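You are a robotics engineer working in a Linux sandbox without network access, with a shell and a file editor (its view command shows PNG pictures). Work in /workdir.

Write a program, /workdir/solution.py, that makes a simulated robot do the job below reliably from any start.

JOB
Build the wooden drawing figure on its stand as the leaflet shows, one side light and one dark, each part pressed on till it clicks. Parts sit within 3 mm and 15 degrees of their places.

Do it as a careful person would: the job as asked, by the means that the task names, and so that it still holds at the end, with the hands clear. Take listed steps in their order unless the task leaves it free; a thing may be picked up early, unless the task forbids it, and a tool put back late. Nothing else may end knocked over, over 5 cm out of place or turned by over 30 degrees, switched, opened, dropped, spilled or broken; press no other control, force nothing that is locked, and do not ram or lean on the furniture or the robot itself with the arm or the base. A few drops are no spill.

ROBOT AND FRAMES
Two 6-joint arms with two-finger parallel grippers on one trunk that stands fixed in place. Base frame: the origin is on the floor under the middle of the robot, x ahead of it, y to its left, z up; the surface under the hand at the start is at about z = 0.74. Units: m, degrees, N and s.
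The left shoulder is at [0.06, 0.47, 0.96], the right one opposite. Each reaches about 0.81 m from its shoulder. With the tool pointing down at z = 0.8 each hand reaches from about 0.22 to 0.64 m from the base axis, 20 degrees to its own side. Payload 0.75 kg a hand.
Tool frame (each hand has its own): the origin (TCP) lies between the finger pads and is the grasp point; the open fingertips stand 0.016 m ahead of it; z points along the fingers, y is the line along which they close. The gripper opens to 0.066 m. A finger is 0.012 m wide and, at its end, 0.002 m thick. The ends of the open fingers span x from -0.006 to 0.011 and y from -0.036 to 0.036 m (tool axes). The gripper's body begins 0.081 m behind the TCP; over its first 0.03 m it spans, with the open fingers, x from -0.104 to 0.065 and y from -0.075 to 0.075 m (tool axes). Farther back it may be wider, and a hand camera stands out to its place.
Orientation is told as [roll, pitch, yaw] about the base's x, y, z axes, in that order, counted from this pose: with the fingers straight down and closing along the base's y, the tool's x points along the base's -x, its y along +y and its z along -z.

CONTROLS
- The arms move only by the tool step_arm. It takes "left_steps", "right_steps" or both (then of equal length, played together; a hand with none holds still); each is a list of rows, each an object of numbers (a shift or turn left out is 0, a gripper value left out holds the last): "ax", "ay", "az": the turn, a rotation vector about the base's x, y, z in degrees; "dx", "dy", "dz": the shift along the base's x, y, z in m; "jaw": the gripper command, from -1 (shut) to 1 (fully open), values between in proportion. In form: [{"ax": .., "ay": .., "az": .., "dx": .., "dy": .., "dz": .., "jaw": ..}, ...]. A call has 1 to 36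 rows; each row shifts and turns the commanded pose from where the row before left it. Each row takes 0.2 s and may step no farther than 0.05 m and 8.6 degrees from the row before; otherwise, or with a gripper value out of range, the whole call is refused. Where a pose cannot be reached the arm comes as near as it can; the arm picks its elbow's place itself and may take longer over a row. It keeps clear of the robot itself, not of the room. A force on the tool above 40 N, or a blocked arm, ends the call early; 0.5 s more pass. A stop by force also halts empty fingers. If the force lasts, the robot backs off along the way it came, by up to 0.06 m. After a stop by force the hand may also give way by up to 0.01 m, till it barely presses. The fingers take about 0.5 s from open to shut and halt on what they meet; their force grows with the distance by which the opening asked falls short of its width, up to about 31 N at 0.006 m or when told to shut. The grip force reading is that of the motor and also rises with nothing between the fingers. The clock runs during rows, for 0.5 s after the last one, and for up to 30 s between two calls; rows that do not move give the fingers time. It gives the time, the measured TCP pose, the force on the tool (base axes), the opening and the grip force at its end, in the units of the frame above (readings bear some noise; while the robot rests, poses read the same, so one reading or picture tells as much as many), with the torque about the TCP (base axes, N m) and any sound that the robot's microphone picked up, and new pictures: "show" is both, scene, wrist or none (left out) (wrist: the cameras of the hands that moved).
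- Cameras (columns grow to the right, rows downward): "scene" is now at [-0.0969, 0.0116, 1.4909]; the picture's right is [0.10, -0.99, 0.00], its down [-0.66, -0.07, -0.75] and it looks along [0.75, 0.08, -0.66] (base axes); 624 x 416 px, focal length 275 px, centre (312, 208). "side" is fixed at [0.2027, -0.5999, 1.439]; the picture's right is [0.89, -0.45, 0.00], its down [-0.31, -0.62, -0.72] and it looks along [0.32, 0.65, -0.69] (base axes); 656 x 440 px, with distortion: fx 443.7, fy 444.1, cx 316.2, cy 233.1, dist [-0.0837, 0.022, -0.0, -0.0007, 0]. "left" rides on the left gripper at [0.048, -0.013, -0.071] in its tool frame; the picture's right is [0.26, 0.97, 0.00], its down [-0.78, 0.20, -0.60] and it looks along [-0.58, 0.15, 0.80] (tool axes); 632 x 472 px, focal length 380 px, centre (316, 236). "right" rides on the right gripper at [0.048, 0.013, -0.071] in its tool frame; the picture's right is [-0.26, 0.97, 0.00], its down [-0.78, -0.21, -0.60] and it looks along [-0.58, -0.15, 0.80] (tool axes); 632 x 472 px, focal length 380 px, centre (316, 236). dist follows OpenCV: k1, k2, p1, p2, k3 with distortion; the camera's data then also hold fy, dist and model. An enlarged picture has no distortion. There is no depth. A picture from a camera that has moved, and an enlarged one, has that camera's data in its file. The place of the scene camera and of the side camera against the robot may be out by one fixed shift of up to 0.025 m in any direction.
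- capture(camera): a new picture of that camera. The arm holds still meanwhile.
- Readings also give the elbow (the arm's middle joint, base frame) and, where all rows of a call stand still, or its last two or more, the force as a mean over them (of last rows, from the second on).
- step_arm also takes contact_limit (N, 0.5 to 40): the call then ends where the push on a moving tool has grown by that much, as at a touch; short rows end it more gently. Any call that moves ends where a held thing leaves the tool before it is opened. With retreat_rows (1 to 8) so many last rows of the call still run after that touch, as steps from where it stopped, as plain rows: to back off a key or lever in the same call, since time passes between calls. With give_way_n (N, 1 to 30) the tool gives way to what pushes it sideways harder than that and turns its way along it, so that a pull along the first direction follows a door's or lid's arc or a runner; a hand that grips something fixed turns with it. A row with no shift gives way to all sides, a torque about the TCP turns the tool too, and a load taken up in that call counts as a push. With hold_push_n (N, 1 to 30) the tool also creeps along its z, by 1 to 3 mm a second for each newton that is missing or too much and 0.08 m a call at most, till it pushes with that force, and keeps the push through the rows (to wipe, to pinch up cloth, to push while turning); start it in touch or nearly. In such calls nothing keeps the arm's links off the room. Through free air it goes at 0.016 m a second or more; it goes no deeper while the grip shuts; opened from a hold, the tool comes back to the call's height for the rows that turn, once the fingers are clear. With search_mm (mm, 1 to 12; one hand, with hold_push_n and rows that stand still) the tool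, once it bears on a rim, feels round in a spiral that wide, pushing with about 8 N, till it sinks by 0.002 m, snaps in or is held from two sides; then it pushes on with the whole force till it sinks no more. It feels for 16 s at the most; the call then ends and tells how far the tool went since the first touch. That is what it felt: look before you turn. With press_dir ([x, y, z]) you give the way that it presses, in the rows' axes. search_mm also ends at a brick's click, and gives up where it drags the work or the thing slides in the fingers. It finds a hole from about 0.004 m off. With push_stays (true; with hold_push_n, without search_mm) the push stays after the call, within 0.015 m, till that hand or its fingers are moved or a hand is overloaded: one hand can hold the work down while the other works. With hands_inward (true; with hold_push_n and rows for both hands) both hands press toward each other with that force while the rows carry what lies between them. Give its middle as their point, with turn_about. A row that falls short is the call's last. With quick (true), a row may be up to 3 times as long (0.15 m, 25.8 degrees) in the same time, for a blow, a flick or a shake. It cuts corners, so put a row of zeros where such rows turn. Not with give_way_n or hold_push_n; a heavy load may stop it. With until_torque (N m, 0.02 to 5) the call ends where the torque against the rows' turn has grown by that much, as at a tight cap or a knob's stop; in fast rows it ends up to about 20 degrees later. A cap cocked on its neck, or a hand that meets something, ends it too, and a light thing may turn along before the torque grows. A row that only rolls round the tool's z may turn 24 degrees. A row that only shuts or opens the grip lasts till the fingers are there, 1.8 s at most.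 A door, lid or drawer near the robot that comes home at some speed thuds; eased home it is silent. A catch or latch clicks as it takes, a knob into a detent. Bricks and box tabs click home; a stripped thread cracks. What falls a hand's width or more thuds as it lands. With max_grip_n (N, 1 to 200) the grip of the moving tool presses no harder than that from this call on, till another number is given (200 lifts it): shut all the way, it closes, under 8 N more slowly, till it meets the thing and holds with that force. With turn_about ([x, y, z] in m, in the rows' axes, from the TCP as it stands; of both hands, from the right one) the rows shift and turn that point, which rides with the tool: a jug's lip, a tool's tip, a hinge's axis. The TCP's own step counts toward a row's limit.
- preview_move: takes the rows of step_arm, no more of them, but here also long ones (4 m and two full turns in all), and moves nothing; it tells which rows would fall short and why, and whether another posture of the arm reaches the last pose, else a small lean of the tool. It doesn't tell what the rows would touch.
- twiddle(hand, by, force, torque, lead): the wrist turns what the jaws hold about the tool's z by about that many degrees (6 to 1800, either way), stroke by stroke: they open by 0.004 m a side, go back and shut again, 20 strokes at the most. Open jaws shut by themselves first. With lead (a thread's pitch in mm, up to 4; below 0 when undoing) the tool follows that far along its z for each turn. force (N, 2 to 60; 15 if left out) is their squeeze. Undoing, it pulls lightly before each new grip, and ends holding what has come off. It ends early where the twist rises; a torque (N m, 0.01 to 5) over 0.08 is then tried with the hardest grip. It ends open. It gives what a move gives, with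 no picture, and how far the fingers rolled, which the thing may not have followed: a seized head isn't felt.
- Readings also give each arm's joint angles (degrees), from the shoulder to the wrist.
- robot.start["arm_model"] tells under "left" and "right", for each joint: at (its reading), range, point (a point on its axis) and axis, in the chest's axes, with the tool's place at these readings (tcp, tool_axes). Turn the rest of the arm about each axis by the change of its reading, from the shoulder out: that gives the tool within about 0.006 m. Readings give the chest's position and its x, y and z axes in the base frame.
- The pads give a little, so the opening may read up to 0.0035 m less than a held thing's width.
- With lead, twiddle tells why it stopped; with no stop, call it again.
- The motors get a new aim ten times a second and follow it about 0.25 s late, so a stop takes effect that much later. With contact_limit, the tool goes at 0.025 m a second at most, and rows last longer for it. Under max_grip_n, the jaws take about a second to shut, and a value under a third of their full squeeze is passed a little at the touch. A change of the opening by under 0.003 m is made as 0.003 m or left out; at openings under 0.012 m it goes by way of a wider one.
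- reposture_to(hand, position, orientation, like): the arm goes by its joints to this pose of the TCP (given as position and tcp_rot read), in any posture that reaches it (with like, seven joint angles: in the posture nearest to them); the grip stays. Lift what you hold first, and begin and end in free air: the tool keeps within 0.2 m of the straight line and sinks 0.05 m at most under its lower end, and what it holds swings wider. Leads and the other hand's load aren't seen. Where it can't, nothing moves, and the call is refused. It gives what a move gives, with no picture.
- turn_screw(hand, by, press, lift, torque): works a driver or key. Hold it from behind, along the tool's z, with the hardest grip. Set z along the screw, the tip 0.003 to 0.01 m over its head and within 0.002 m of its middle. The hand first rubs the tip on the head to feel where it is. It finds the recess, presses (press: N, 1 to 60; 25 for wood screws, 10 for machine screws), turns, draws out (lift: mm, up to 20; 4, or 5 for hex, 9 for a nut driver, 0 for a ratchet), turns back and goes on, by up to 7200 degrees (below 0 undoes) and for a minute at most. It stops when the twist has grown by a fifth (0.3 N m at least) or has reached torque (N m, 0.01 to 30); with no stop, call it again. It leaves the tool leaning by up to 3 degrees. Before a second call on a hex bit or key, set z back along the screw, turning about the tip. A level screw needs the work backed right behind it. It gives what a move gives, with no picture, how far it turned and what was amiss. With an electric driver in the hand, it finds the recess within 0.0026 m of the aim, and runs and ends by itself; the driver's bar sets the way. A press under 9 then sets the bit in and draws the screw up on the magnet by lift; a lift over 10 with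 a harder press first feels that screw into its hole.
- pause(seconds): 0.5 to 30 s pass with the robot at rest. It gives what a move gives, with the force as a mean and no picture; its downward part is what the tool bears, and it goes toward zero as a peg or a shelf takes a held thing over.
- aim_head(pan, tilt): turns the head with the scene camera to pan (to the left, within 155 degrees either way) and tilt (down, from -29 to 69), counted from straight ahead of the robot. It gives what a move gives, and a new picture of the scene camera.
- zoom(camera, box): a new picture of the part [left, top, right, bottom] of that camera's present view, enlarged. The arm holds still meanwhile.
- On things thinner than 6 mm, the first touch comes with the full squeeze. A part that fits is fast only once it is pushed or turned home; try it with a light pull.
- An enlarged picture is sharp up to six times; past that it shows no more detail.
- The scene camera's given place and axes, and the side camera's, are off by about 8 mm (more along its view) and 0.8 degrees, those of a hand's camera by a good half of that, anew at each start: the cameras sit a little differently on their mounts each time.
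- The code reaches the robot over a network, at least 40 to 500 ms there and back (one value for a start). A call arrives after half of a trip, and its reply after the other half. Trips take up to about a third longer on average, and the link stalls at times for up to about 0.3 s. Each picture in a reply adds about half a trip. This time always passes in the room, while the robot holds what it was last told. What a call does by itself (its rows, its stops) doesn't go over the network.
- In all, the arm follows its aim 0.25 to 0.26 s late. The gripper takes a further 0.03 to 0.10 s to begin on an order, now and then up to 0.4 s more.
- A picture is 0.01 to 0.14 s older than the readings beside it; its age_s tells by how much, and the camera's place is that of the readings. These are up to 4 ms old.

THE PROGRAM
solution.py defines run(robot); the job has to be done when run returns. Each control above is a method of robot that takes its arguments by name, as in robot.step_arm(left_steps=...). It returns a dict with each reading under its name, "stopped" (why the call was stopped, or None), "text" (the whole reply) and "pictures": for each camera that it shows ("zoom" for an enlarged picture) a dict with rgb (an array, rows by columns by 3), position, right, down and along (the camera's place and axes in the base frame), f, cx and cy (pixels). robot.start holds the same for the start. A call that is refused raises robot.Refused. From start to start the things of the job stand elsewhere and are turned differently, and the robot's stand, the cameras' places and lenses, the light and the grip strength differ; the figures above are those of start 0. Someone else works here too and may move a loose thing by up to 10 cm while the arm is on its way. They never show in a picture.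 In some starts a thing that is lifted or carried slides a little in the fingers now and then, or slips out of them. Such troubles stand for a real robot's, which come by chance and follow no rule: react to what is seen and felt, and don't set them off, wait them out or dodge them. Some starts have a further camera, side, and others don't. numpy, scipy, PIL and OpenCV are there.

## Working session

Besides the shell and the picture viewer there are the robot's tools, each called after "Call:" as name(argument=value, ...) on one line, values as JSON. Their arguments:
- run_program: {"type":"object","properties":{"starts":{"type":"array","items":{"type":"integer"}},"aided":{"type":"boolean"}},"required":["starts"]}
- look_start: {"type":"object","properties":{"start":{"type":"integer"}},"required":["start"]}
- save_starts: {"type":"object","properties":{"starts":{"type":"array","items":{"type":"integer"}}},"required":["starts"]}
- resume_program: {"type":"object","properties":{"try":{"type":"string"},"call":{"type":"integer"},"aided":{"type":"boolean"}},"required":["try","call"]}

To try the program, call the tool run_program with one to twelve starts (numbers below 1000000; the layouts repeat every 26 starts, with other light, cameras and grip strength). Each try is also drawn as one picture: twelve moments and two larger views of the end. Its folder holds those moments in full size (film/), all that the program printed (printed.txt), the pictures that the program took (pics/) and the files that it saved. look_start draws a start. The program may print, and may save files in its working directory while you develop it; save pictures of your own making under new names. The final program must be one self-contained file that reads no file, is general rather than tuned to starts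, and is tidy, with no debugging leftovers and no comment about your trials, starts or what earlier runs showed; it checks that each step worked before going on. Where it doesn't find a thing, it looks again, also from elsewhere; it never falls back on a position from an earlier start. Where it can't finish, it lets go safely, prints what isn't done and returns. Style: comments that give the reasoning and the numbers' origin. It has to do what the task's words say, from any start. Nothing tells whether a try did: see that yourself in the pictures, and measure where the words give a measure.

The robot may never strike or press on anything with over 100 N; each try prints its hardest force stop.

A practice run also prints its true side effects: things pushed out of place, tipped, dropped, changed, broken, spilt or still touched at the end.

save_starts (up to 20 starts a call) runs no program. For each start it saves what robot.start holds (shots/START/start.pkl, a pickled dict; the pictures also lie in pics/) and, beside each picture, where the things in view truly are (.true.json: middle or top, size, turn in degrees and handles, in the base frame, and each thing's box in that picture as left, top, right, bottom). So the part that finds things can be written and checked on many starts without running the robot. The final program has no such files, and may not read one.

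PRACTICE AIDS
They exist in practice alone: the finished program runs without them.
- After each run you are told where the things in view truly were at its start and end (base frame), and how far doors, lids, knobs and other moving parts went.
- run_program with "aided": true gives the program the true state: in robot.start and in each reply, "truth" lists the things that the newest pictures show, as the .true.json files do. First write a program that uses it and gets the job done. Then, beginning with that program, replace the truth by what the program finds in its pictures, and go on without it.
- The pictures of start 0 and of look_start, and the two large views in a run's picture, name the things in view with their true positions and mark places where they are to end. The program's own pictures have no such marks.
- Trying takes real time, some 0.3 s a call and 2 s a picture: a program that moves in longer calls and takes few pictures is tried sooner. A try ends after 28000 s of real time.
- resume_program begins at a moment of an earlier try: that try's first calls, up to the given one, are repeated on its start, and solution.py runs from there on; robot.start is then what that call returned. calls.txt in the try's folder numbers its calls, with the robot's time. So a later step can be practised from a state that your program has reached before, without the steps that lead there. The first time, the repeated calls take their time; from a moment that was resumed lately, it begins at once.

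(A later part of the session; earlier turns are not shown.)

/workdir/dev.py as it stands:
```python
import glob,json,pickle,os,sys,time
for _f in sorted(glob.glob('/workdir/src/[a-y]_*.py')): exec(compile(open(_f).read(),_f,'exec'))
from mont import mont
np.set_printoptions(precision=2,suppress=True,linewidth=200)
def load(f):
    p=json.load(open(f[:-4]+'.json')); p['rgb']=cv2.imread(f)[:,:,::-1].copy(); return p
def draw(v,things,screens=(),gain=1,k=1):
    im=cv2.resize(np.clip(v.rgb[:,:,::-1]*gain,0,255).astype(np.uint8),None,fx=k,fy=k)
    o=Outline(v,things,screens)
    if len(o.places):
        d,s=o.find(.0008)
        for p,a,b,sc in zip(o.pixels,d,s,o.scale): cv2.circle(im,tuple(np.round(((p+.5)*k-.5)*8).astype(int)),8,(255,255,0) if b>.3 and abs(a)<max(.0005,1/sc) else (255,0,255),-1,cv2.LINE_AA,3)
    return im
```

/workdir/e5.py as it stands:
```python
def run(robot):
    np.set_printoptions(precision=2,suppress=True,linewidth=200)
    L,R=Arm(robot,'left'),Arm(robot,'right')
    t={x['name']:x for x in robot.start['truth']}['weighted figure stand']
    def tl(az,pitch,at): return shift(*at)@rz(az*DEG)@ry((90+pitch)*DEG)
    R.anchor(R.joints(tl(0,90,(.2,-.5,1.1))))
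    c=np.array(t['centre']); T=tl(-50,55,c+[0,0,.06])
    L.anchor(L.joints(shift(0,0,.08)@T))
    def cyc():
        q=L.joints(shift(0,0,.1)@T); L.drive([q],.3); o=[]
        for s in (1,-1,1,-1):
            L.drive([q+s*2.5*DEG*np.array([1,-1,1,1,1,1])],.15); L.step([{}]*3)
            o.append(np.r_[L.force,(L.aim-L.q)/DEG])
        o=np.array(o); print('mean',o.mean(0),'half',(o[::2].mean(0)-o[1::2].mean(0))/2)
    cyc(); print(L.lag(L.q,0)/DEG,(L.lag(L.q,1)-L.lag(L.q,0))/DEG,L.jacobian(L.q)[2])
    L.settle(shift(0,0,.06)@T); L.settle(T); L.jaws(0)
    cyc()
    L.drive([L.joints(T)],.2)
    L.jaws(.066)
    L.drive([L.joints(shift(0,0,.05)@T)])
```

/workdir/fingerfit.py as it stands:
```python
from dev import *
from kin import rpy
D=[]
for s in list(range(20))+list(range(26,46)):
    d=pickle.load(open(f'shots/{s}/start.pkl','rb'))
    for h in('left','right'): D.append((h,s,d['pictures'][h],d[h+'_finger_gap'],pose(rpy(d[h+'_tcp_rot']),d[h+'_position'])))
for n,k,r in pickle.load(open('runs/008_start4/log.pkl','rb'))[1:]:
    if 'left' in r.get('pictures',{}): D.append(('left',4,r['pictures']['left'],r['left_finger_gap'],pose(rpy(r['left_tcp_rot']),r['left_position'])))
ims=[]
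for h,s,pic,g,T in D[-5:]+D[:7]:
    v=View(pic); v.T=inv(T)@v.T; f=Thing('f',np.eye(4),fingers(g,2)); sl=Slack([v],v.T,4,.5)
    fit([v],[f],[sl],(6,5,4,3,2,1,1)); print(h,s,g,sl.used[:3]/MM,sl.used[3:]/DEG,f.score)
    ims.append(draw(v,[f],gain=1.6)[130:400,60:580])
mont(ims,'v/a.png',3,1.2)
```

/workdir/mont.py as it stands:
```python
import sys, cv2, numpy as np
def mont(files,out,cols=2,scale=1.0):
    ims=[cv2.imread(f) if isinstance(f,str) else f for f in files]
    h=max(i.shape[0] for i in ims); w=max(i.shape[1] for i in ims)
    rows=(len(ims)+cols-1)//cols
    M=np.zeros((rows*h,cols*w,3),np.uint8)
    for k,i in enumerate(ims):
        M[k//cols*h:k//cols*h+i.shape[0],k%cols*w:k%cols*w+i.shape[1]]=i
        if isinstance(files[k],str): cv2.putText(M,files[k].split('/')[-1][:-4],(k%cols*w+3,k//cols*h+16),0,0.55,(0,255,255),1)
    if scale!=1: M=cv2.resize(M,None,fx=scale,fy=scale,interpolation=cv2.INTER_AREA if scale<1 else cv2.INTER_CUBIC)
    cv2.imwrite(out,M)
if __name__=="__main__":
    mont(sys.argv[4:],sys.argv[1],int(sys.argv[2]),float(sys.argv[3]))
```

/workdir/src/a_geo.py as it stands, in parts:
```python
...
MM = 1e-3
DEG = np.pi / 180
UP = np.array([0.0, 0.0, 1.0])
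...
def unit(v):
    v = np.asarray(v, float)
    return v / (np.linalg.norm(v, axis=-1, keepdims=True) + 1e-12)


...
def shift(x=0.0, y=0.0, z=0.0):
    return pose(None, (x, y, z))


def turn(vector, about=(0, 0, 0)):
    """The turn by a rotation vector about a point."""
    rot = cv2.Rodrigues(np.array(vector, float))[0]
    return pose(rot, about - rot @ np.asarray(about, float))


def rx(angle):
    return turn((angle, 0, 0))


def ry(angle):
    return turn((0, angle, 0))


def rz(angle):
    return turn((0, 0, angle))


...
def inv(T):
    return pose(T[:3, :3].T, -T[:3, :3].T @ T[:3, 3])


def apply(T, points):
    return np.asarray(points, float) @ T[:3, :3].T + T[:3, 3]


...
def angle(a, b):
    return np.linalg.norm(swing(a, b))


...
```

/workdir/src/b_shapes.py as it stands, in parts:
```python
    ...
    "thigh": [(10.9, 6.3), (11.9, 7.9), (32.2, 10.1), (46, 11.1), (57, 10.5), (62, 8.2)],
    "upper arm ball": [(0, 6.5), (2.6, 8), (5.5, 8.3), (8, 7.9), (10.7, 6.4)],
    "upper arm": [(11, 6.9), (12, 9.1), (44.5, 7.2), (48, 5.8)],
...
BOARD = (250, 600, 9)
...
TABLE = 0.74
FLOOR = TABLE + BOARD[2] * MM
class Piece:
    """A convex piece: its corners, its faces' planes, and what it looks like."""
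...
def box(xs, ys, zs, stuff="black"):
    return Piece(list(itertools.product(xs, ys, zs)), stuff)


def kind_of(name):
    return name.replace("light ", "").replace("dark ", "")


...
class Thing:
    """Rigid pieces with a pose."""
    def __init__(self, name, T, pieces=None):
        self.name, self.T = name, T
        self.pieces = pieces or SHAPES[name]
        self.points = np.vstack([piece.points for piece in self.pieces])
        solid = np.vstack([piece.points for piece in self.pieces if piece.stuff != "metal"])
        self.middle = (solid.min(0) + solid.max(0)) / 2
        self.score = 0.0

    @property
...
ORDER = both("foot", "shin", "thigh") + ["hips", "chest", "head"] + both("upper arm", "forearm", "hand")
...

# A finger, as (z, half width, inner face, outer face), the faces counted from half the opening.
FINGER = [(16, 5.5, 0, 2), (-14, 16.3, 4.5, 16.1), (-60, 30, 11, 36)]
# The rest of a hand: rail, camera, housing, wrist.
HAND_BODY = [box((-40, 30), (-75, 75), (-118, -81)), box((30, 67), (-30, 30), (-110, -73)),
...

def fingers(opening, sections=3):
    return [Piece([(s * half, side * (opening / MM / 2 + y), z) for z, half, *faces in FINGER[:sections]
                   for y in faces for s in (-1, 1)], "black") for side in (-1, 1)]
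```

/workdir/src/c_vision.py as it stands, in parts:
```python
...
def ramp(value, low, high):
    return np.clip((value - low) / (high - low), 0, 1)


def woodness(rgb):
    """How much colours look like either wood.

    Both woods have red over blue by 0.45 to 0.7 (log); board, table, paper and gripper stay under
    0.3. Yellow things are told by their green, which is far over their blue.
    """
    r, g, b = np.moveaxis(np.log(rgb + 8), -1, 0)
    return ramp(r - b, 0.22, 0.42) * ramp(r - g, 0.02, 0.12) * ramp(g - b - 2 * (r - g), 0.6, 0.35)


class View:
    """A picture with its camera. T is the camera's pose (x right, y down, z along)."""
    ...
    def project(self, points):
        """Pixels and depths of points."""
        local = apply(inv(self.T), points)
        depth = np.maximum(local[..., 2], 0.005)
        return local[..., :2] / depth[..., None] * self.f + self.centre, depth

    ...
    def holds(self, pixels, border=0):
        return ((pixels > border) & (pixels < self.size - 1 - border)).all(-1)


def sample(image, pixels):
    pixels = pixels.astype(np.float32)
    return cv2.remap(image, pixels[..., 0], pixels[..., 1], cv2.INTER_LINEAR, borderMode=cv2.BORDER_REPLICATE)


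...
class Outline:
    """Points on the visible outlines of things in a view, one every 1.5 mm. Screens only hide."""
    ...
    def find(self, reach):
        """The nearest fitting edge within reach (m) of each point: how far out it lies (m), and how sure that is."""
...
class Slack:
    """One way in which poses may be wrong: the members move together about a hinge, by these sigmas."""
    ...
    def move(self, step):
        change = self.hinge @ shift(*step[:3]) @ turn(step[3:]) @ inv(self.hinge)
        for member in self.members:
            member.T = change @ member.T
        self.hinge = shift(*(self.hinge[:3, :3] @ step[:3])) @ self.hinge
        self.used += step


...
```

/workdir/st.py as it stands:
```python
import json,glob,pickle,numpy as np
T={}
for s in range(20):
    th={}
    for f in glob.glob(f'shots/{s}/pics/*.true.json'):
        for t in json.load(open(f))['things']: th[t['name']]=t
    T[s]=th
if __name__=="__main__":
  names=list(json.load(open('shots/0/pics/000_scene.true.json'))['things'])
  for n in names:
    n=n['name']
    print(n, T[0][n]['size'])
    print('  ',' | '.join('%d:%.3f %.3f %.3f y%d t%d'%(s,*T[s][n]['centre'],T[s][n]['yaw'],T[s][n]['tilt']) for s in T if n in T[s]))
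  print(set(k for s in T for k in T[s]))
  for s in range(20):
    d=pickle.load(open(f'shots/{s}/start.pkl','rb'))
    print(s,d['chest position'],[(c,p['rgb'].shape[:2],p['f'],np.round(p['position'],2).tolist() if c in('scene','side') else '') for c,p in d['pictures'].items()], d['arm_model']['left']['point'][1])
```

View /workdir/v/a.png

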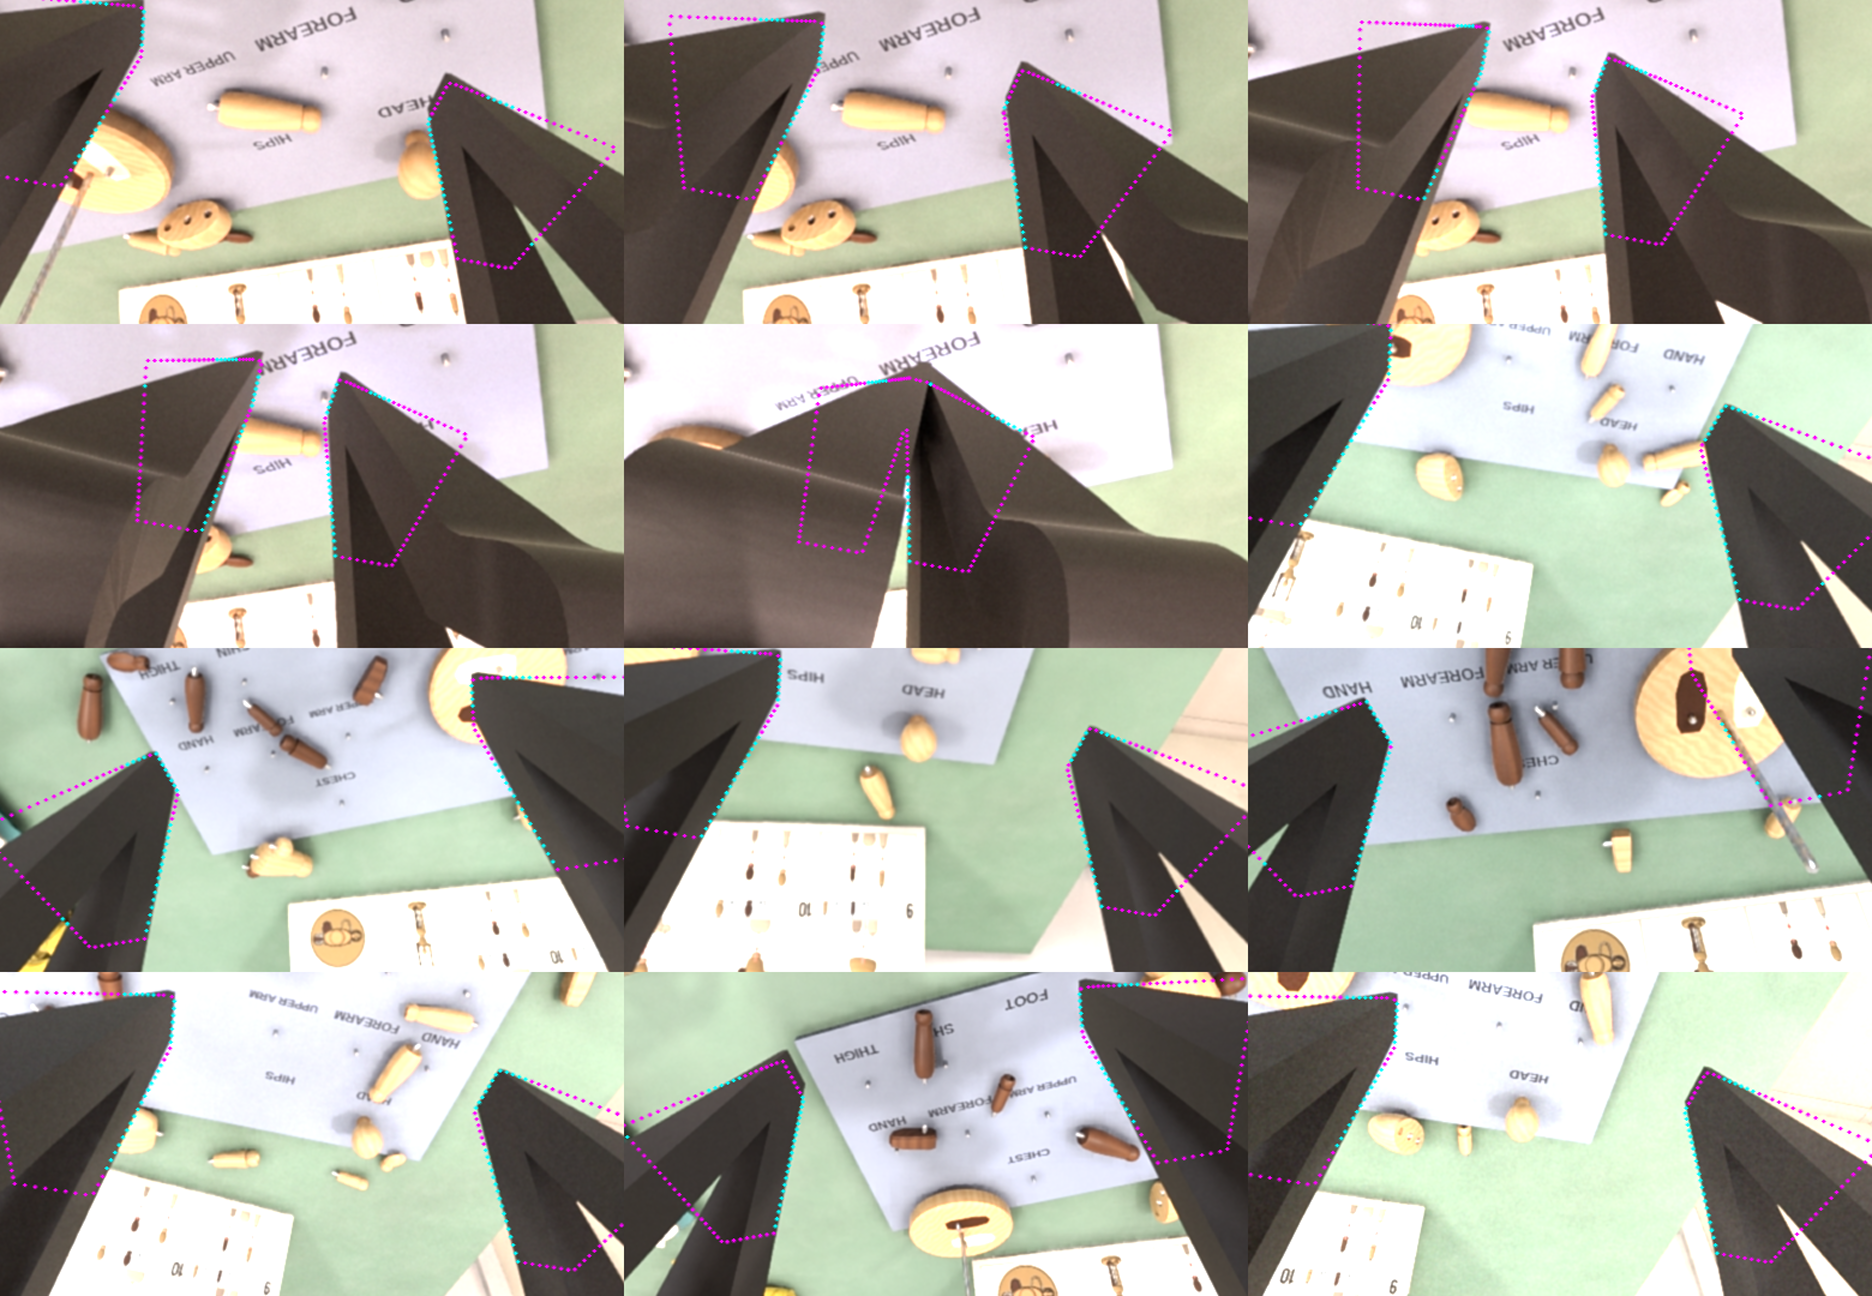

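```bash
cd /workdir && cat > fingerfit2.py <<'E'
exec(open('fingerfit.py').read().split('ims=[]')[0])
def corners(p,g,side):
    wi,wo,yi,yo,Wi,Wo,Yi,Yo,x0,X0=p
    return np.array([(c+s*w,side*(g*500+y),z) for z,w,y,c in((16,wi,yi,x0),(16,wo,yo,x0),(-14,Wi,Yi,X0),(-14,Wo,Yo,X0)) for s in(-1,1)])
p=np.array([5.5,5.5,0,2,16.3,13,4.5,16,0,0]); sig=np.array([.5,1,.3,1,5,5,5,5,1e-3,1e-3]); p0=p.copy()
D=D[:80]+D[80:84]; V=[]
for h,s,pic,g,T in D:
    v=View(pic); v.T=inv(T)@v.T; V.append((v,Slack([v],v.T,3.5,.4),g))
def res(p,g,T,v,U,sd):
    T0=v.T; v.T=T; out=np.zeros(len(U))
    for side in(-1,1):
        u=v.project(corners(p,g,side)*MM)[0]; c=u[cv2.convexHull(u.astype(np.float32),returnPoints=False)[:,0]]; e=np.roll(c,-1,0)-c; n=unit(e[:,::-1]*[1,-1])
        out[sd==side]=(U[sd==side]@n.T-(n*c).sum(1)).max(1)
    v.T=T0; return out
for it,reach in enumerate((6,4,3,2,1.5,1,1,.7,.7)):
    A=np.diag(sig**-2.); b=-(p-p0)/sig**2; keep=[]; rr=[]; shared=[]
    for v,sl,g in V:
        f=Thing('f',np.eye(4),[Piece(corners(p,g,s),'black') for s in(-1,1)])
        if it==0: fit([v],[f],[sl],(8,6,4))
        o=Outline(v,[f]); d,w=o.find(reach*MM); m=(o.places[:,2]>-.012)&(w>.3); U=(o.pixels+o.normals*(d*o.scale)[:,None])[m]; sd=np.sign(o.places[m,1])
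        r=res(p,g,v.T,v,U,sd); Jp=np.array([(res(p+e*1e-3,g,v.T,v,U,sd)-r)/1e-3 for e in np.eye(10)]).T
        H=sl.hinge; Jc=np.array([(res(p,g,H@shift(*e[:3])@turn(e[3:])@inv(H)@v.T,v,U,sd)-r)/1e-5 for e in np.eye(6)*1e-5]).T
        W=1/(1+(r/(reach*1.5))**2)**2/.6; keep.append((Jp,Jc,r,W,sl)); rr+=list(r)
    # pictures 80.. share one camera
    groups=[[k] for k in keep[:80]]+[keep[80:]]; back=[]
    for G in groups:
        Jp,Jc,r,W=[np.concatenate([k[i] for k in G]) for i in range(4)]; sl=G[0][4]
        if len(G)>1: W=W*10
        Pi=np.diag(sl.sigma**-2); C=np.linalg.inv(Jc.T@(Jc*W[:,None])+Pi); B=Jp.T@(Jc*W[:,None]); bc=-Jc.T@(W*r)-Pi@sl.used
        A+=Jp.T@(Jp*W[:,None])-B@C@B.T; b+=-Jp.T@(W*r)-B@C@bc; back.append((G,C,B,bc))
    dp=np.linalg.solve(A,b); p+=dp
    for G,C,B,bc in back:
        st=C@(bc-B.T@dp)
        if it==0 and len(G)>1:
            for k,(v,_,_) in zip(G[1:],V[81:]): k[4].used=G[0][4].used.copy(); k[4].hinge=G[0][4].hinge.copy(); v.T=V[80][0].T.copy()
        for k in G: k[4].move(st)
    print(p.round(2),np.median(np.abs(rr)).round(2))
U=np.array([sl.used for v,sl,g in V[:80]]); 
for a in (U[::2],U[1::2]): print(a.mean(0)/np.r_[[MM]*3,[DEG]*3],a.std(0)/np.r_[[MM]*3,[DEG]*3])
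mont([draw(v,[Thing('f',np.eye(4),[Piece(corners(p,g,s),'black') for s in(-1,1)])],gain=1.6)[130:400,60:580] for v,sl,g in V[-6:]],'v/a.png',3,1.2)
E
time python3 fingerfit2.py
```

```text
[ 5.07  5.44  0.3   1.46 15.06 12.98  3.26 11.01  0.   -0.  ] 1.51
[ 4.63  5.76  0.28  1.18 14.85 12.37  3.25 13.4   0.   -0.  ] 0.36
[ 4.54  5.85  0.25  0.93 14.77 12.13  3.19 14.07  0.   -0.  ] 0.14
[ 4.75  5.67  0.23  0.94 14.6  11.82  2.95 14.31  0.   -0.  ] 0.14
[ 4.52  5.76  0.13  0.86 14.49 11.58  2.77 14.82  0.   -0.  ] 0.12
[ 4.63  5.69  0.13  0.9  14.48 11.58  2.74 14.68  0.   -0.  ] 0.12
[ 4.59  5.67  0.12  0.92 14.46 11.56  2.72 14.74  0.   -0.  ] 0.11
[ 4.55  5.7   0.12  0.91 14.46 11.58  2.72 14.72  0.   -0.  ] 0.1
[ 4.59  5.67  0.12  0.93 14.47 11.57  2.72 14.67  0.   -0.  ] 0.1
[ 0.0864  1.6552  1.9736 -0.1636  0.0652 -0.1735] [2.5664 2.7313 5.1449 0.2253 0.1712 0.2532]
[ 0.3078  2.0169  1.0303 -0.1919 -0.0161  0.1499] [2.5364 2.7334 5.5438 0.2893 0.2014 0.2527]
real	0m21.001s
user	0m18.208s
sys	0m1.565s
```

View /workdir/v/a.png

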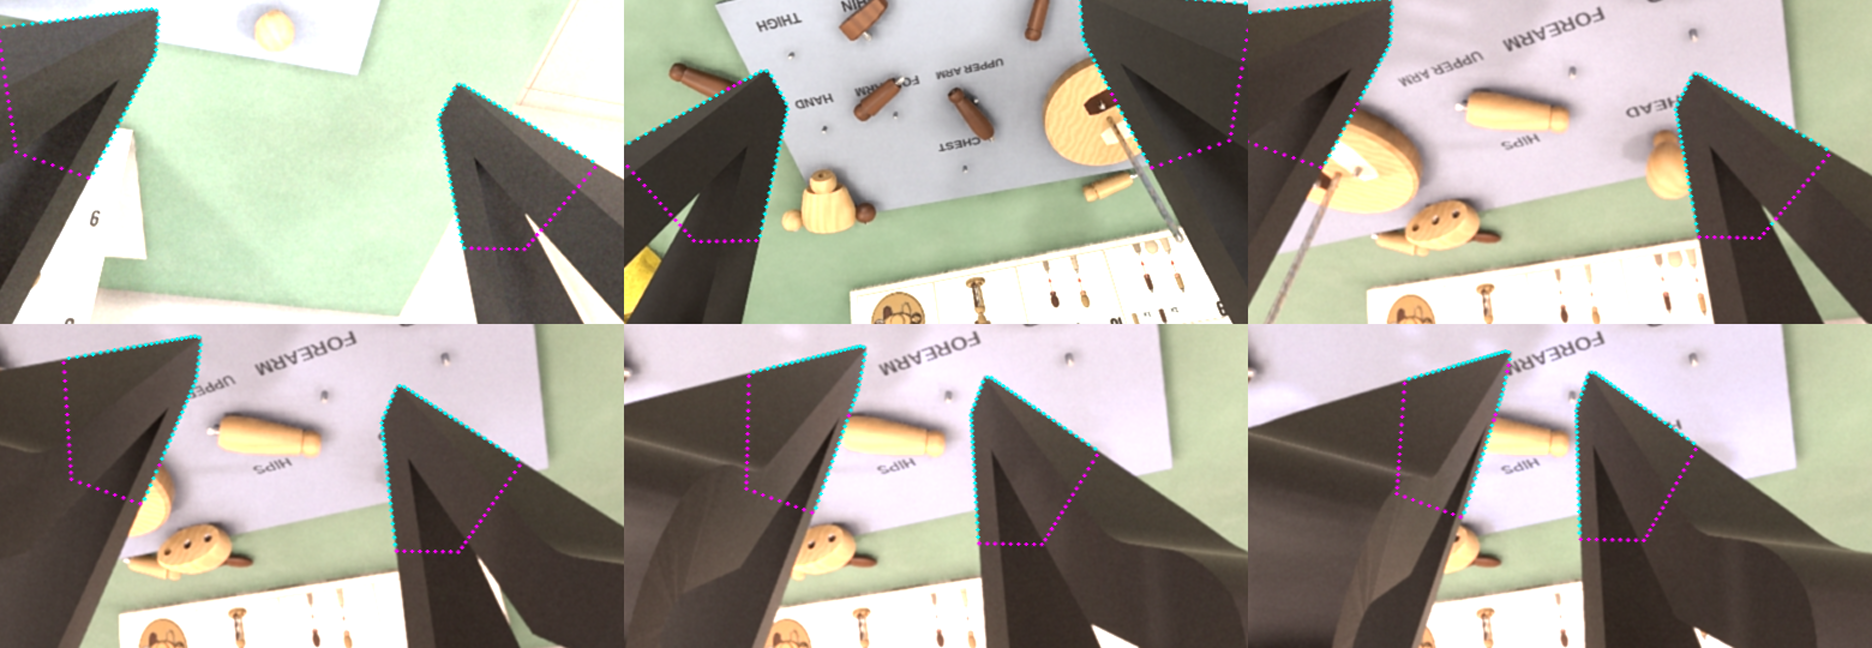

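```bash
cd /workdir && python3 - <<'E'
s=open('src/b_shapes.py').read()
a=s.index('# A finger, as'); b=s.index('# The rest of a hand')
s=s[:a]+'''# A finger's edges, as (z, half width, distance beyond half the opening). Its middle lies at x = 2.4.
FINGER = [(16, 4.6, 0.1), (16, 5.7, 0.9), (-14, 14.5, 2.7), (-14, 11.6, 14.7), (-60, 30, 7), (-60, 28, 36)]
PADS = 2.4
'''+s[b:]
a=s.index('def fingers(')
s=s[:a]+'''def fingers(opening, edges=6):
    return [Piece([(PADS + s * half, side * (opening / MM / 2 + y), z) for z, half, y in FINGER[:edges] for s in (-1, 1)],
                  "black") for side in (-1, 1)]


'''
open('src/b_shapes.py','w').write(s)
E
cat > src/e_survey.py <<'E'
# ---------------------------------------------------------------------------
# Finding things on the table
# ---------------------------------------------------------------------------

# The part of the table that is searched (x and y ranges): all that the arms can reach.
AREA = np.array([[0.20, 0.80], [-0.56, 0.56]])
# How far a part's axis tilts from the upright when it lies; this follows from its taper.
LYING = {"shin": 87, "thigh": 86, "upper arm": 93, "forearm": 92, "hand": 94, "hips": 103, "chest": 76, "head": 78}
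ROUND = ("shin", "thigh", "upper arm", "forearm", "head")


def rests(name):
    """The ways in which a part can rest, as poses with its middle over the origin. Upright is the last."""
    kind = kind_of(name)
    ways = [rx(LYING[kind] * DEG)] if kind in LYING else [ry(np.pi / 2), ry(-np.pi / 2)] if kind == "foot" else []
    if kind == "chest":
        ways.append(ways[0] @ rz(np.pi))
    thing = Thing(name, None)
    ways = [way @ shift(*-thing.middle) for way in ways + [np.eye(4)]]
    return [shift(0, 0, -apply(way, thing.points)[:, 2].min()) @ way for way in ways]


def floor_under(board, point):
    inside = (np.abs(apply(inv(board.T), point)[:2]) < np.multiply(BOARD[:2], MM / 2)).all()
    return FLOOR if inside else TABLE


def lying_slack(thing, shifts=4.0, turns=10.0):
    """A loose thing may be off in the table's plane; it may also lean on a pin or the board's edge."""
    return Slack([thing], shift(*thing.centre), (shifts, shifts, min(shifts, 4.0)), (min(turns, 8), min(turns, 8), turns))


class TopView:
    """Pictures from one standpoint, laid onto the table's plane at 1 mm a pixel (rows: x, columns: y)."""

    def __init__(self, views, screens=()):
        self.views, self.screens, self.eye = views, screens, views[0].T[:3, 3]
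        xs, ys = (np.arange(low, high, MM) for low, high in AREA)
        self.grid = np.stack([*np.meshgrid(xs, ys, indexing="ij"), np.full((len(xs), len(ys)), FLOOR)], -1)
        self.rgb = np.zeros(self.grid.shape, np.float32)
        self.wood = np.zeros(self.grid.shape[:2], np.float32)
        self.seen = np.zeros(self.grid.shape[:2], bool)
        for view in views:
            pixels, depth = view.project(self.grid)
            shown = view.holds(pixels, 1) & (depth > 0.02)
            if not shown.any():
                continue
            rgb, wood = sample(view.rgb, pixels)[shown], sample(view.wood, pixels)[shown]
            # Brightness counts against table and board, which are the cool-coloured things.
            cool = rgb[:, 1] > rgb[:, 0]
            self.rgb[shown] = rgb / np.median(rgb[cool if cool.sum() > 500 else slice(None), 1])
            self.wood[shown] = wood
            self.seen |= shown
        for screen in screens:
            self.seen &= self.cover(screen) == 0
        self.wood *= self.seen
        self.light = self.wood * ramp(self.rgb[..., 0], 0.9, 1.15)
        self.dark = self.wood - self.light

    def cells(self, points):
        """Where points show in the top view (column, row)."""
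        drop = np.maximum(self.eye[2] - points[:, 2:], 0.01)
        flat = self.eye[:2] + (points[:, :2] - self.eye[:2]) * (self.eye[2] - FLOOR) / drop
        return ((flat - AREA[:, 0]) / MM)[:, ::-1].astype(np.float32)

    def cover(self, thing, corner=(0, 0), size=None, stuffs=("light", "dark", "black")):
        """The mask of what a thing covers."""
        mask = np.zeros(self.wood.shape if size is None else size[::-1], np.uint8)
        for piece in thing.pieces:
            if piece.stuff in stuffs:
                hull = cv2.convexHull(np.clip(self.cells(apply(thing.T, piece.points)) - np.float32(corner), -5000, 5000))
                cv2.fillConvexPoly(mask, np.round(hull * 4).astype(np.int32), 1, shift=2)
        return mask

    def stamp(self, thing):
        """A thing's mask, and weights that give the mean inside it less that in a ring around it."""
        cells = self.cells(apply(thing.T, thing.points[thing.points[:, 2] < 0.08]))
        corner = np.floor(cells.min(0)).astype(int) - 5
        mask = self.cover(thing, corner, np.ceil(cells.max(0)).astype(int) + 6 - corner)
        ring = cv2.dilate(mask, np.ones((9, 9))) - cv2.dilate(mask, np.ones((3, 3)))
        return corner, mask, (mask / max(mask.sum(), 1) - ring / max(ring.sum(), 1)).astype(np.float32)

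    def shade(self, name):
        """The map of a part's wood. The other wood counts a little: light parts have shaded rims."""
        return self.wood if name in ("stand", "chest") else (
            self.dark + 0.2 * self.light if "dark" in name else self.light + 0.5 * self.dark)

    def likeness(self, thing, shade):
        corner, mask, weights = self.stamp(thing)
        return (cut(shade, corner, mask.shape[::-1]) * weights).sum()

    def find_board(self):
        r, g, b = np.moveaxis(np.log(self.rgb + 0.05), -1, 0)
        blue = cv2.morphologyEx(((b > g - 0.01) & (b > r + 0.02) & self.seen).astype(np.uint8), cv2.MORPH_OPEN, np.ones((9, 9)))
        blue = cv2.resize(blue.astype(np.float32), None, fx=0.25, fy=0.25, interpolation=cv2.INTER_AREA) - 0.4
        found = []
        for yaw in np.arange(-30, 31, 2) * DEG:
            corners = apply(rz(yaw), np.multiply([(-1, -1, 0), (-1, 1, 0), (1, 1, 0), (1, -1, 0)], BOARD) / 8)[:, 1::-1]
            mask = np.zeros((201, 201), np.float32)
            cv2.fillConvexPoly(mask, np.round(corners + 100).astype(np.int32), 1)
            _, best, _, (column, row) = cv2.minMaxLoc(cv2.matchTemplate(np.pad(blue, 100), mask, cv2.TM_CCORR))
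            found.append((best / mask.sum(), yaw, self.grid[4 * row + 2, 4 * column + 2]))
        best, yaw, middle = max(found, key=lambda entry: entry[0])
        across, along, thick = np.divide(BOARD, (2, 2, 1))
        board = Thing("board", shift(*middle) @ rz(yaw), [box((-across, across), (-along, along), (-thick, 0), "board")])
        return board if best > 0.2 else None

    def clutter(self, board, things):
        """Points on what is neither table, board nor part. White beyond the board is the standing leaflet."""
        r, g, b = np.moveaxis(np.log(self.rgb + 0.05), -1, 0)
        other = self.seen & ((g < r + 0.03) | (g > 0.4))
        local = apply(inv(board.T), self.grid)
        other &= (np.abs(local[..., :2]) > np.multiply(BOARD[:2], MM / 2) + 0.01).any(-1)
        for thing in things:
            other &= cv2.dilate(self.cover(thing), np.ones((13, 13))) == 0
        white = other & (g > 0.3) & (np.abs(r - b) < 0.3) & (local[..., 0] > 0.15) & (np.abs(local[..., 1]) < 0.42)
        points = []
        for mask, grow, heights in ((other, 35, (0.015, 0.035)), (white, 11, np.arange(0, 0.28, 0.015))):
            mask = cv2.morphologyEx(cv2.morphologyEx(mask.astype(np.uint8), cv2.MORPH_CLOSE, np.ones((5, 5))),
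                                    cv2.MORPH_OPEN, np.ones((grow, grow)))[::12, ::12]
            if grow == 11:
                mask = mask & (np.cumsum(mask, 0) == 1)
            # The leaflet leans back by about a quarter of its height.
            points += [self.grid[::12, ::12][mask > 0] + (0.25 * height * (grow == 11), 0, height) for height in heights]
        return np.vstack(points)

    def guesses(self, name, board, blob, area):
        """The best poses of a part within a blob (left, top, width, height), by its mask alone."""
        middle = self.grid[blob[1] + blob[3] // 2, blob[0] + blob[2] // 2] * [1, 1, 0]
        middle[2] = floor_under(board, middle)
        shade, found = self.shade(name), []
        ways = rests(name)
        for k, way in enumerate(ways):
            upright = k == len(ways) - 1
            thing = Thing(name, shift(*middle) @ way)
            if self.stamp(thing)[1].sum() > 1.9 * area:
                continue
            tried = []
            for yaw in np.arange(0, 360, 360 if upright and kind_of(name) in ROUND + ("stand",) else 10):
                thing.T = shift(*middle) @ rz(yaw * DEG) @ way
                corner, mask, weights = self.stamp(thing)
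                size = np.maximum(blob[2:4], mask.shape[::-1]) + 24
                start = blob[:2] + blob[2:4] // 2 - size // 2
                _, best, _, at = cv2.minMaxLoc(cv2.matchTemplate(cut(shade, start, size), weights, cv2.TM_CCORR))
                tried.append((best, yaw, shift(*(start + at - corner)[::-1] * MM) @ thing.T))
            # Its ends look much alike: keep the best pose and the best one that points the other way.
            first = max(tried, key=lambda entry: entry[0])
            others = [entry for entry in tried if np.cos((entry[1] - first[1]) * DEG) < -0.5]
            found += [first] + sorted(others, key=lambda entry: entry[0])[-1:]
        return [(best, Thing(name, T)) for best, _, T in found if best > 0.3]

    def turn_stand(self, stand):
        """Turns the stand so that its prints lie on the palest and the darkest patch."""
        def contrast(T):
            cream, dark = (self.cover(Thing("print", T, [stand.pieces[k]]), stuffs=("cream", "dark")) > 0 for k in (2, 4))
            return self.rgb[cream, 2].sum() / (cream.sum() + 1) - self.rgb[dark, 0].sum() / (dark.sum() + 1)
        stand.T = max((stand.T @ rz(yaw * DEG) for yaw in range(0, 360, 8)), key=contrast)

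    def find(self, names, board, known=()):
        """Finds these things among the wooden blobs, apart from the things known."""
        taken = np.zeros(self.wood.shape, np.uint8)
        for thing in known:
            taken |= self.cover(thing)
        free = ((self.wood > 0.5) & (cv2.dilate(taken, np.ones((3, 3))) == 0)).astype(np.uint8)
        blobs = cv2.connectedComponentsWithStats(cv2.morphologyEx(free, cv2.MORPH_OPEN, np.ones((5, 5))))[2][1:]
        found = []
        for blob in blobs[(blobs[:, 4] > 110) & (blobs[:, 2:4].max(1) < 330)]:
            light, dark = (cut(shade * free, blob[:2], blob[2:4]).sum() for shade in (self.light, self.dark))
            for name in names:
                if (dark if "dark" in name else light) < 70:
                    continue
                for best, thing in self.guesses(name, board, blob, blob[4]):
                    if name == "stand":
                        self.turn_stand(thing)
                    found.append((best, tuple(blob), thing))
        # Only guesses that come near the best one for their spot are worth fitting.
        fitted = []
        for best, blob, thing in found:
            if best > 0.7 * max(b for b, _, t in found if np.linalg.norm(t.centre - thing.centre) < 0.012):
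                views = [view for view in self.views if view.holds(view.project(thing.centre)[0], -80)]
                fit(views, [thing], [lying_slack(thing)], (4, 3, 2, 1.5, 1.5), [*known, *self.screens])
                fitted.append((thing.score + self.likeness(thing, self.shade(thing.name)), thing))
        chosen = {}
        for merit, thing in sorted(fitted, key=lambda entry: -entry[0]):
            mask = self.cover(thing)
            if merit > 0.9 and thing.name not in chosen and (mask & taken).sum() < 0.3 * mask.sum():
                chosen[thing.name], thing.merit = thing, merit
                taken |= mask
        return chosen


def cut(image, corner, size):
    """A window (column, row; width, height) of a map, with zeros beyond its border."""
    return cv2.warpAffine(image, np.float32([[1, 0, -corner[0]], [0, 1, -corner[1]]]), (int(size[0]), int(size[1])),
                          flags=cv2.INTER_NEAREST)


def level(views, board):
    """Corrects the scene camera's height and tilt by the board's known size."""
    # The camera may be off by a fixed 25 mm and a further 8 mm and 0.8 degrees.
    slacks = [Slack(views, shift(*views[0].T[:3, 3]), (0.01, 0.01, 16), (0.8, 0.8, 0.001)),
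              Slack([board], board.T, (30, 30, 0.01), (0.001, 0.001, 5))]
    fit(views, [board], slacks, (20, 15, 10, 6, 4, 3, 2))


E
python3 - <<'E'
s=open('/workdir/src/b_shapes.py').read()
s=s.replace("self.score = 0.0\n","self.score, self.seen = 0.0, 0\n")
open('/workdir/src/b_shapes.py','w').write(s)
E
cat > t_survey.py <<'E'
from dev import *
from st import T as TR
def topim(top,things,cl=None):
    im=np.clip(top.rgb[:,:,::-1]*125,0,255).astype(np.uint8).copy()
    for t in things:
        for p in t.pieces: cv2.polylines(im,[np.round(cv2.convexHull(top.cells(apply(t.T,p.points)))*8).astype(np.int32)],True,(255,255,0),1,cv2.LINE_AA,3)
    if cl is not None:
        for p in cl: cv2.circle(im,tuple(int(x) for x in ((p[:2]-AREA[:,0])/MM)[::-1]),1,(0,0,255))
    return im[::-1,::-1]
if __name__=="__main__":
  ims=[]
  for s in map(int,sys.argv[1:]):
    t0=time.time(); V=[View(load(f)) for f in sorted(glob.glob(f'runs/004_start{s}/pics/*zoom.png'))]
    board=TopView(V).find_board(); z=V[0].T[2,3]; level(V,board); top=TopView(V); F=top.find(['stand']+ORDER,board)
    d={n:t.centre-TR[s]['weighted figure stand' if n=='stand' else n]['centre'] for n,t in F.items()}; m=np.median(list(d.values()),0)
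    print(s,'t %.1f'%(time.time()-t0),'board %.2f'%board.score,'dz',round((V[0].T[2,3]-z)/MM),'off',(m/MM).round(),'missing',[n for n in ORDER if n not in F])
    print('   ',' '.join('%s:%.2f/%.2f/%d/%d'%(''.join(w[:2] for w in n.split()),t.score,t.merit,np.linalg.norm((d[n]-m)[:2])/MM,angle(t.T[:3,2],UP)/DEG-TR[s]['weighted figure stand' if n=='stand' else n]['tilt']) for n,t in F.items()))
    ims.append(topim(top,[board,*F.values()],top.clutter(board,F.values())))
  mont(ims,'v/a.png',2,.85)
E
python3 t_survey.py 2 7 10 16
```

```text
2 t 44.8 board 0.86 dz -6 off [-1.  7. -1.] missing []
    st:0.97/1.86/8/-1 ch:0.88/1.81/2/1 hi:0.97/1.79/3/0 he:0.96/1.72/2/2 dash:0.95/1.72/3/0 daha:0.92/1.72/0/0 daupar:0.95/1.71/4/0 dath:0.94/1.71/5/0 lith:0.92/1.71/3/0 lish:0.89/1.68/2/0 dafo:0.95/1.65/3/0 liupar:0.85/1.65/5/1 dafo:0.90/1.64/5/0 liha:0.76/1.58/55/22 lifo:0.83/1.48/296/-1 lifo:0.50/1.03/1030/0
7 t 42.1 board 0.83 dz -4 off [16. 13. -1.] missing []
    liha:0.89/1.86/5/-3 lith:0.94/1.84/8/-2 hi:0.94/1.84/7/0 lish:0.94/1.82/2/0 st:0.93/1.81/3/1 he:0.96/1.80/3/1 liupar:0.92/1.80/4/-5 dath:0.90/1.79/6/1 daupar:0.94/1.76/4/3 lifo:0.90/1.74/2/-3 ch:0.82/1.74/6/0 dafo:0.91/1.71/1/5 lifo:0.80/1.67/8/-9 dafo:0.90/1.65/1/-2 dash:0.88/1.64/3/1 daha:0.89/1.60/0/-1
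10 t 43.8 board 0.75 dz -36 off [ 4.  2. -2.] missing []
    st:0.97/1.82/8/-2 ch:0.90/1.82/1/0 dath:0.91/1.74/3/-1 hi:0.96/1.73/3/0 daupar:0.97/1.73/5/0 lish:0.94/1.73/7/-1 he:0.95/1.72/3/1 lith:0.91/1.67/5/1 daha:0.94/1.67/0/0 lifo:0.84/1.65/215/21 lifo:0.83/1.63/12/5 dash:0.88/1.55/2/1 dafo:0.89/1.54/3/0 dafo:0.82/1.48/3/4 liha:0.59/1.10/6/9 liupar:0.44/1.07/208/-1
16 t 45.4 board 0.78 dz -20 off [14.  3. -1.] missing []
    hi:0.95/1.85/3/0 ch:0.90/1.83/10/0 st:0.94/1.82/0/0 lish:0.94/1.81/2/1 dash:0.96/1.81/4/0 liha:0.86/1.79/2/-4 he:0.96/1.78/0/2 lith:0.90/1.77/4/1 dath:0.91/1.76/5/1 liupar:0.88/1.76/6/-1 dafo:0.96/1.74/5/-2 daha:0.92/1.72/0/0 daupar:0.93/1.70/0/0 dafo:0.88/1.70/4/1 lifo:0.74/1.56/4/3 lifo:0.81/1.15/520/-19
```

View /workdir/v/a.png

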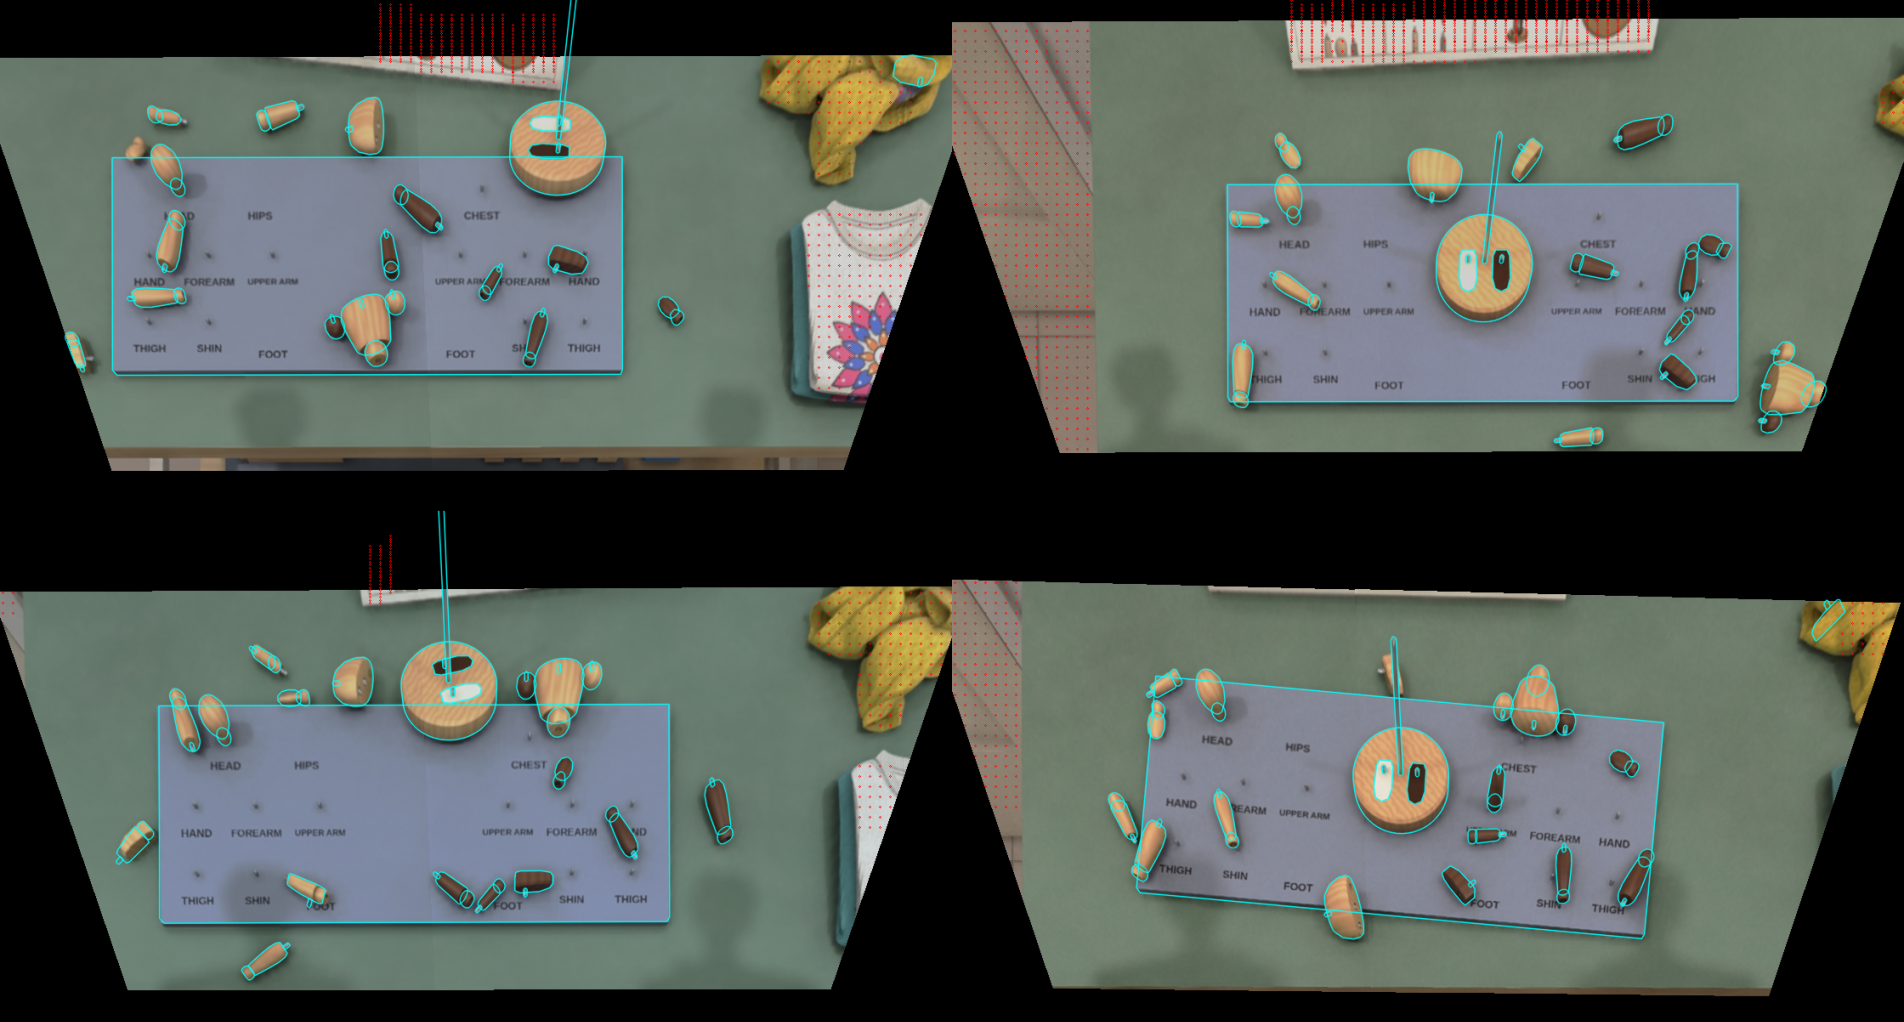

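```bash
cd /workdir && sed -i 's/ramp(g - b - 2 \* (r - g), 0.6, 0.35)/ramp(g - b, 0.68, 0.55)/' src/c_vision.py && export OMP_NUM_THREADS=1 OPENBLAS_NUM_THREADS=1 && python3 -m cProfile -s cumtime t_survey.py 2 | head -50
```

```text
2 t 47.8 board 0.86 dz -6 off [-1.  7. -2.] missing ['light foot']
    st:0.97/1.86/8/-1 ch:0.88/1.81/2/1 hi:0.97/1.79/3/0 he:0.96/1.72/2/2 dash:0.95/1.72/3/0 daha:0.92/1.72/0/0 daupar:0.95/1.71/4/0 dath:0.94/1.71/5/0 lith:0.92/1.71/3/0 lish:0.89/1.68/2/0 dafo:0.95/1.65/3/0 liupar:0.85/1.65/5/1 dafo:0.90/1.64/6/0 liha:0.76/1.58/55/22 lifo:0.83/1.48/295/-1
         5935985 function calls (5921309 primitive calls) in 49.699 seconds

   Ordered by: cumulative time

   ncalls  tottime  percall  cumtime  percall filename:lineno(function)
    385/1    0.016    0.000   49.702   49.702 {built-in method builtins.exec}
        1    0.007    0.007   49.702   49.702 t_survey.py:1(<module>)
        1    0.066    0.066   46.408   46.408 e_survey.py:159(find)
      292    1.537    0.005   20.447    0.070 e_survey.py:127(guesses)
      318    1.174    0.004   18.721    0.059 c_vision.py:196(fit)
     2569    1.595    0.001    9.305    0.004 c_vision.py:96(__init__)
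     8915    1.374    0.000    8.279    0.001 e_survey.py:75(stamp)
     8009    8.096    0.001    8.096    0.001 {matchTemplate}
     1952    0.658    0.000    6.360    0.003 c_vision.py:155(find)
    37361    0.084    0.000    5.931    0.000 {built-in method builtins.max}
     5548    0.818    0.000    5.474    0.001 e_survey.py:179(<genexpr>)
   377844    4.101    0.000    4.312    0.000 a_geo.py:60(apply)
     1952    1.396    0.001    4.277    0.002 c_vision.py:129(edges)
     9337    0.750    0.000    4.035    0.000 e_survey.py:66(cover)
       56    0.008    0.000    3.823    0.068 __init__.py:1(<module>)
     6879    0.718    0.000    3.729    0.001 c_vision.py:59(__init__)
   320966    0.296    0.000    2.866    0.000 b_shapes.py:109(centre)
   178558    1.337    0.000    2.454    0.000 _linalg.py:2623(norm)
   166491    2.343    0.000    2.343    0.000 {method 'reduce' of 'numpy.ufunc' objects}
    25457    1.629    0.000    1.825    0.000 e_survey.py:60(cells)
    472/2    0.019    0.000    1.580    0.790 <frozen importlib._bootstrap>:1349(_find_and_load)
    471/2    0.005    0.000    1.580    0.790 <frozen importlib._bootstrap>:1304(_find_and_load_unlocked)
    451/2    0.005    0.000    1.580    0.790 <frozen importlib._bootstrap>:911(_load_unlocked)
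    366/2    0.003    0.000    1.580    0.790 <frozen importlib._bootstrap_external>:1017(exec_module)
   1111/6    0.017    0.000    1.579    0.263 <frozen importlib._bootstrap>:480(_call_with_frames_removed)
        1    0.001    0.001    1.559    1.559 dev.py:1(<module>)
        1    0.000    0.000    1.402    1.402 a_geo.py:1(<module>)
     3904    0.142    0.000    1.382    0.000 {built-in method builtins.sum}
    10086    0.539    0.000    1.347    0.000 c_vision.py:32(project)
     5020    0.434    0.000    1.333    0.000 c_vision.py:83(walk)
    73591    0.184    0.000    1.253    0.000 fromnumeric.py:51(_wrapfunc)
    56807    0.439    0.000    1.238    0.000 a_geo.py:22(pose)
    41924    0.255    0.000    1.133    0.000 fromnumeric.py:2241(clip)
    16919    0.807    0.000    1.104    0.000 numeric.py:1219(roll)
   453/45    0.002    0.000    1.051    0.023 {built-in method builtins.__import__}
     7808    0.315    0.000    1.045    0.000 c_vision.py:136(<genexpr>)
     7816    0.049    0.000    1.037    0.000 c_vision.py:51(sample)
    25490    0.498    0.000    1.032    0.000 a_geo.py:56(inv)
      609    1.009    0.002    1.009    0.002 e_survey.py:83(shade)
     8345    0.168    0.000    0.954    0.000 e_survey.py:192(cut)
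        2    0.156    0.078    0.940    0.470 e_survey.py:36(__init__)
     9982    0.290    0.000    0.938    0.000 a_geo.py:34(turn)
     7816    0.899    0.000    0.899    0.000 {remap}
```

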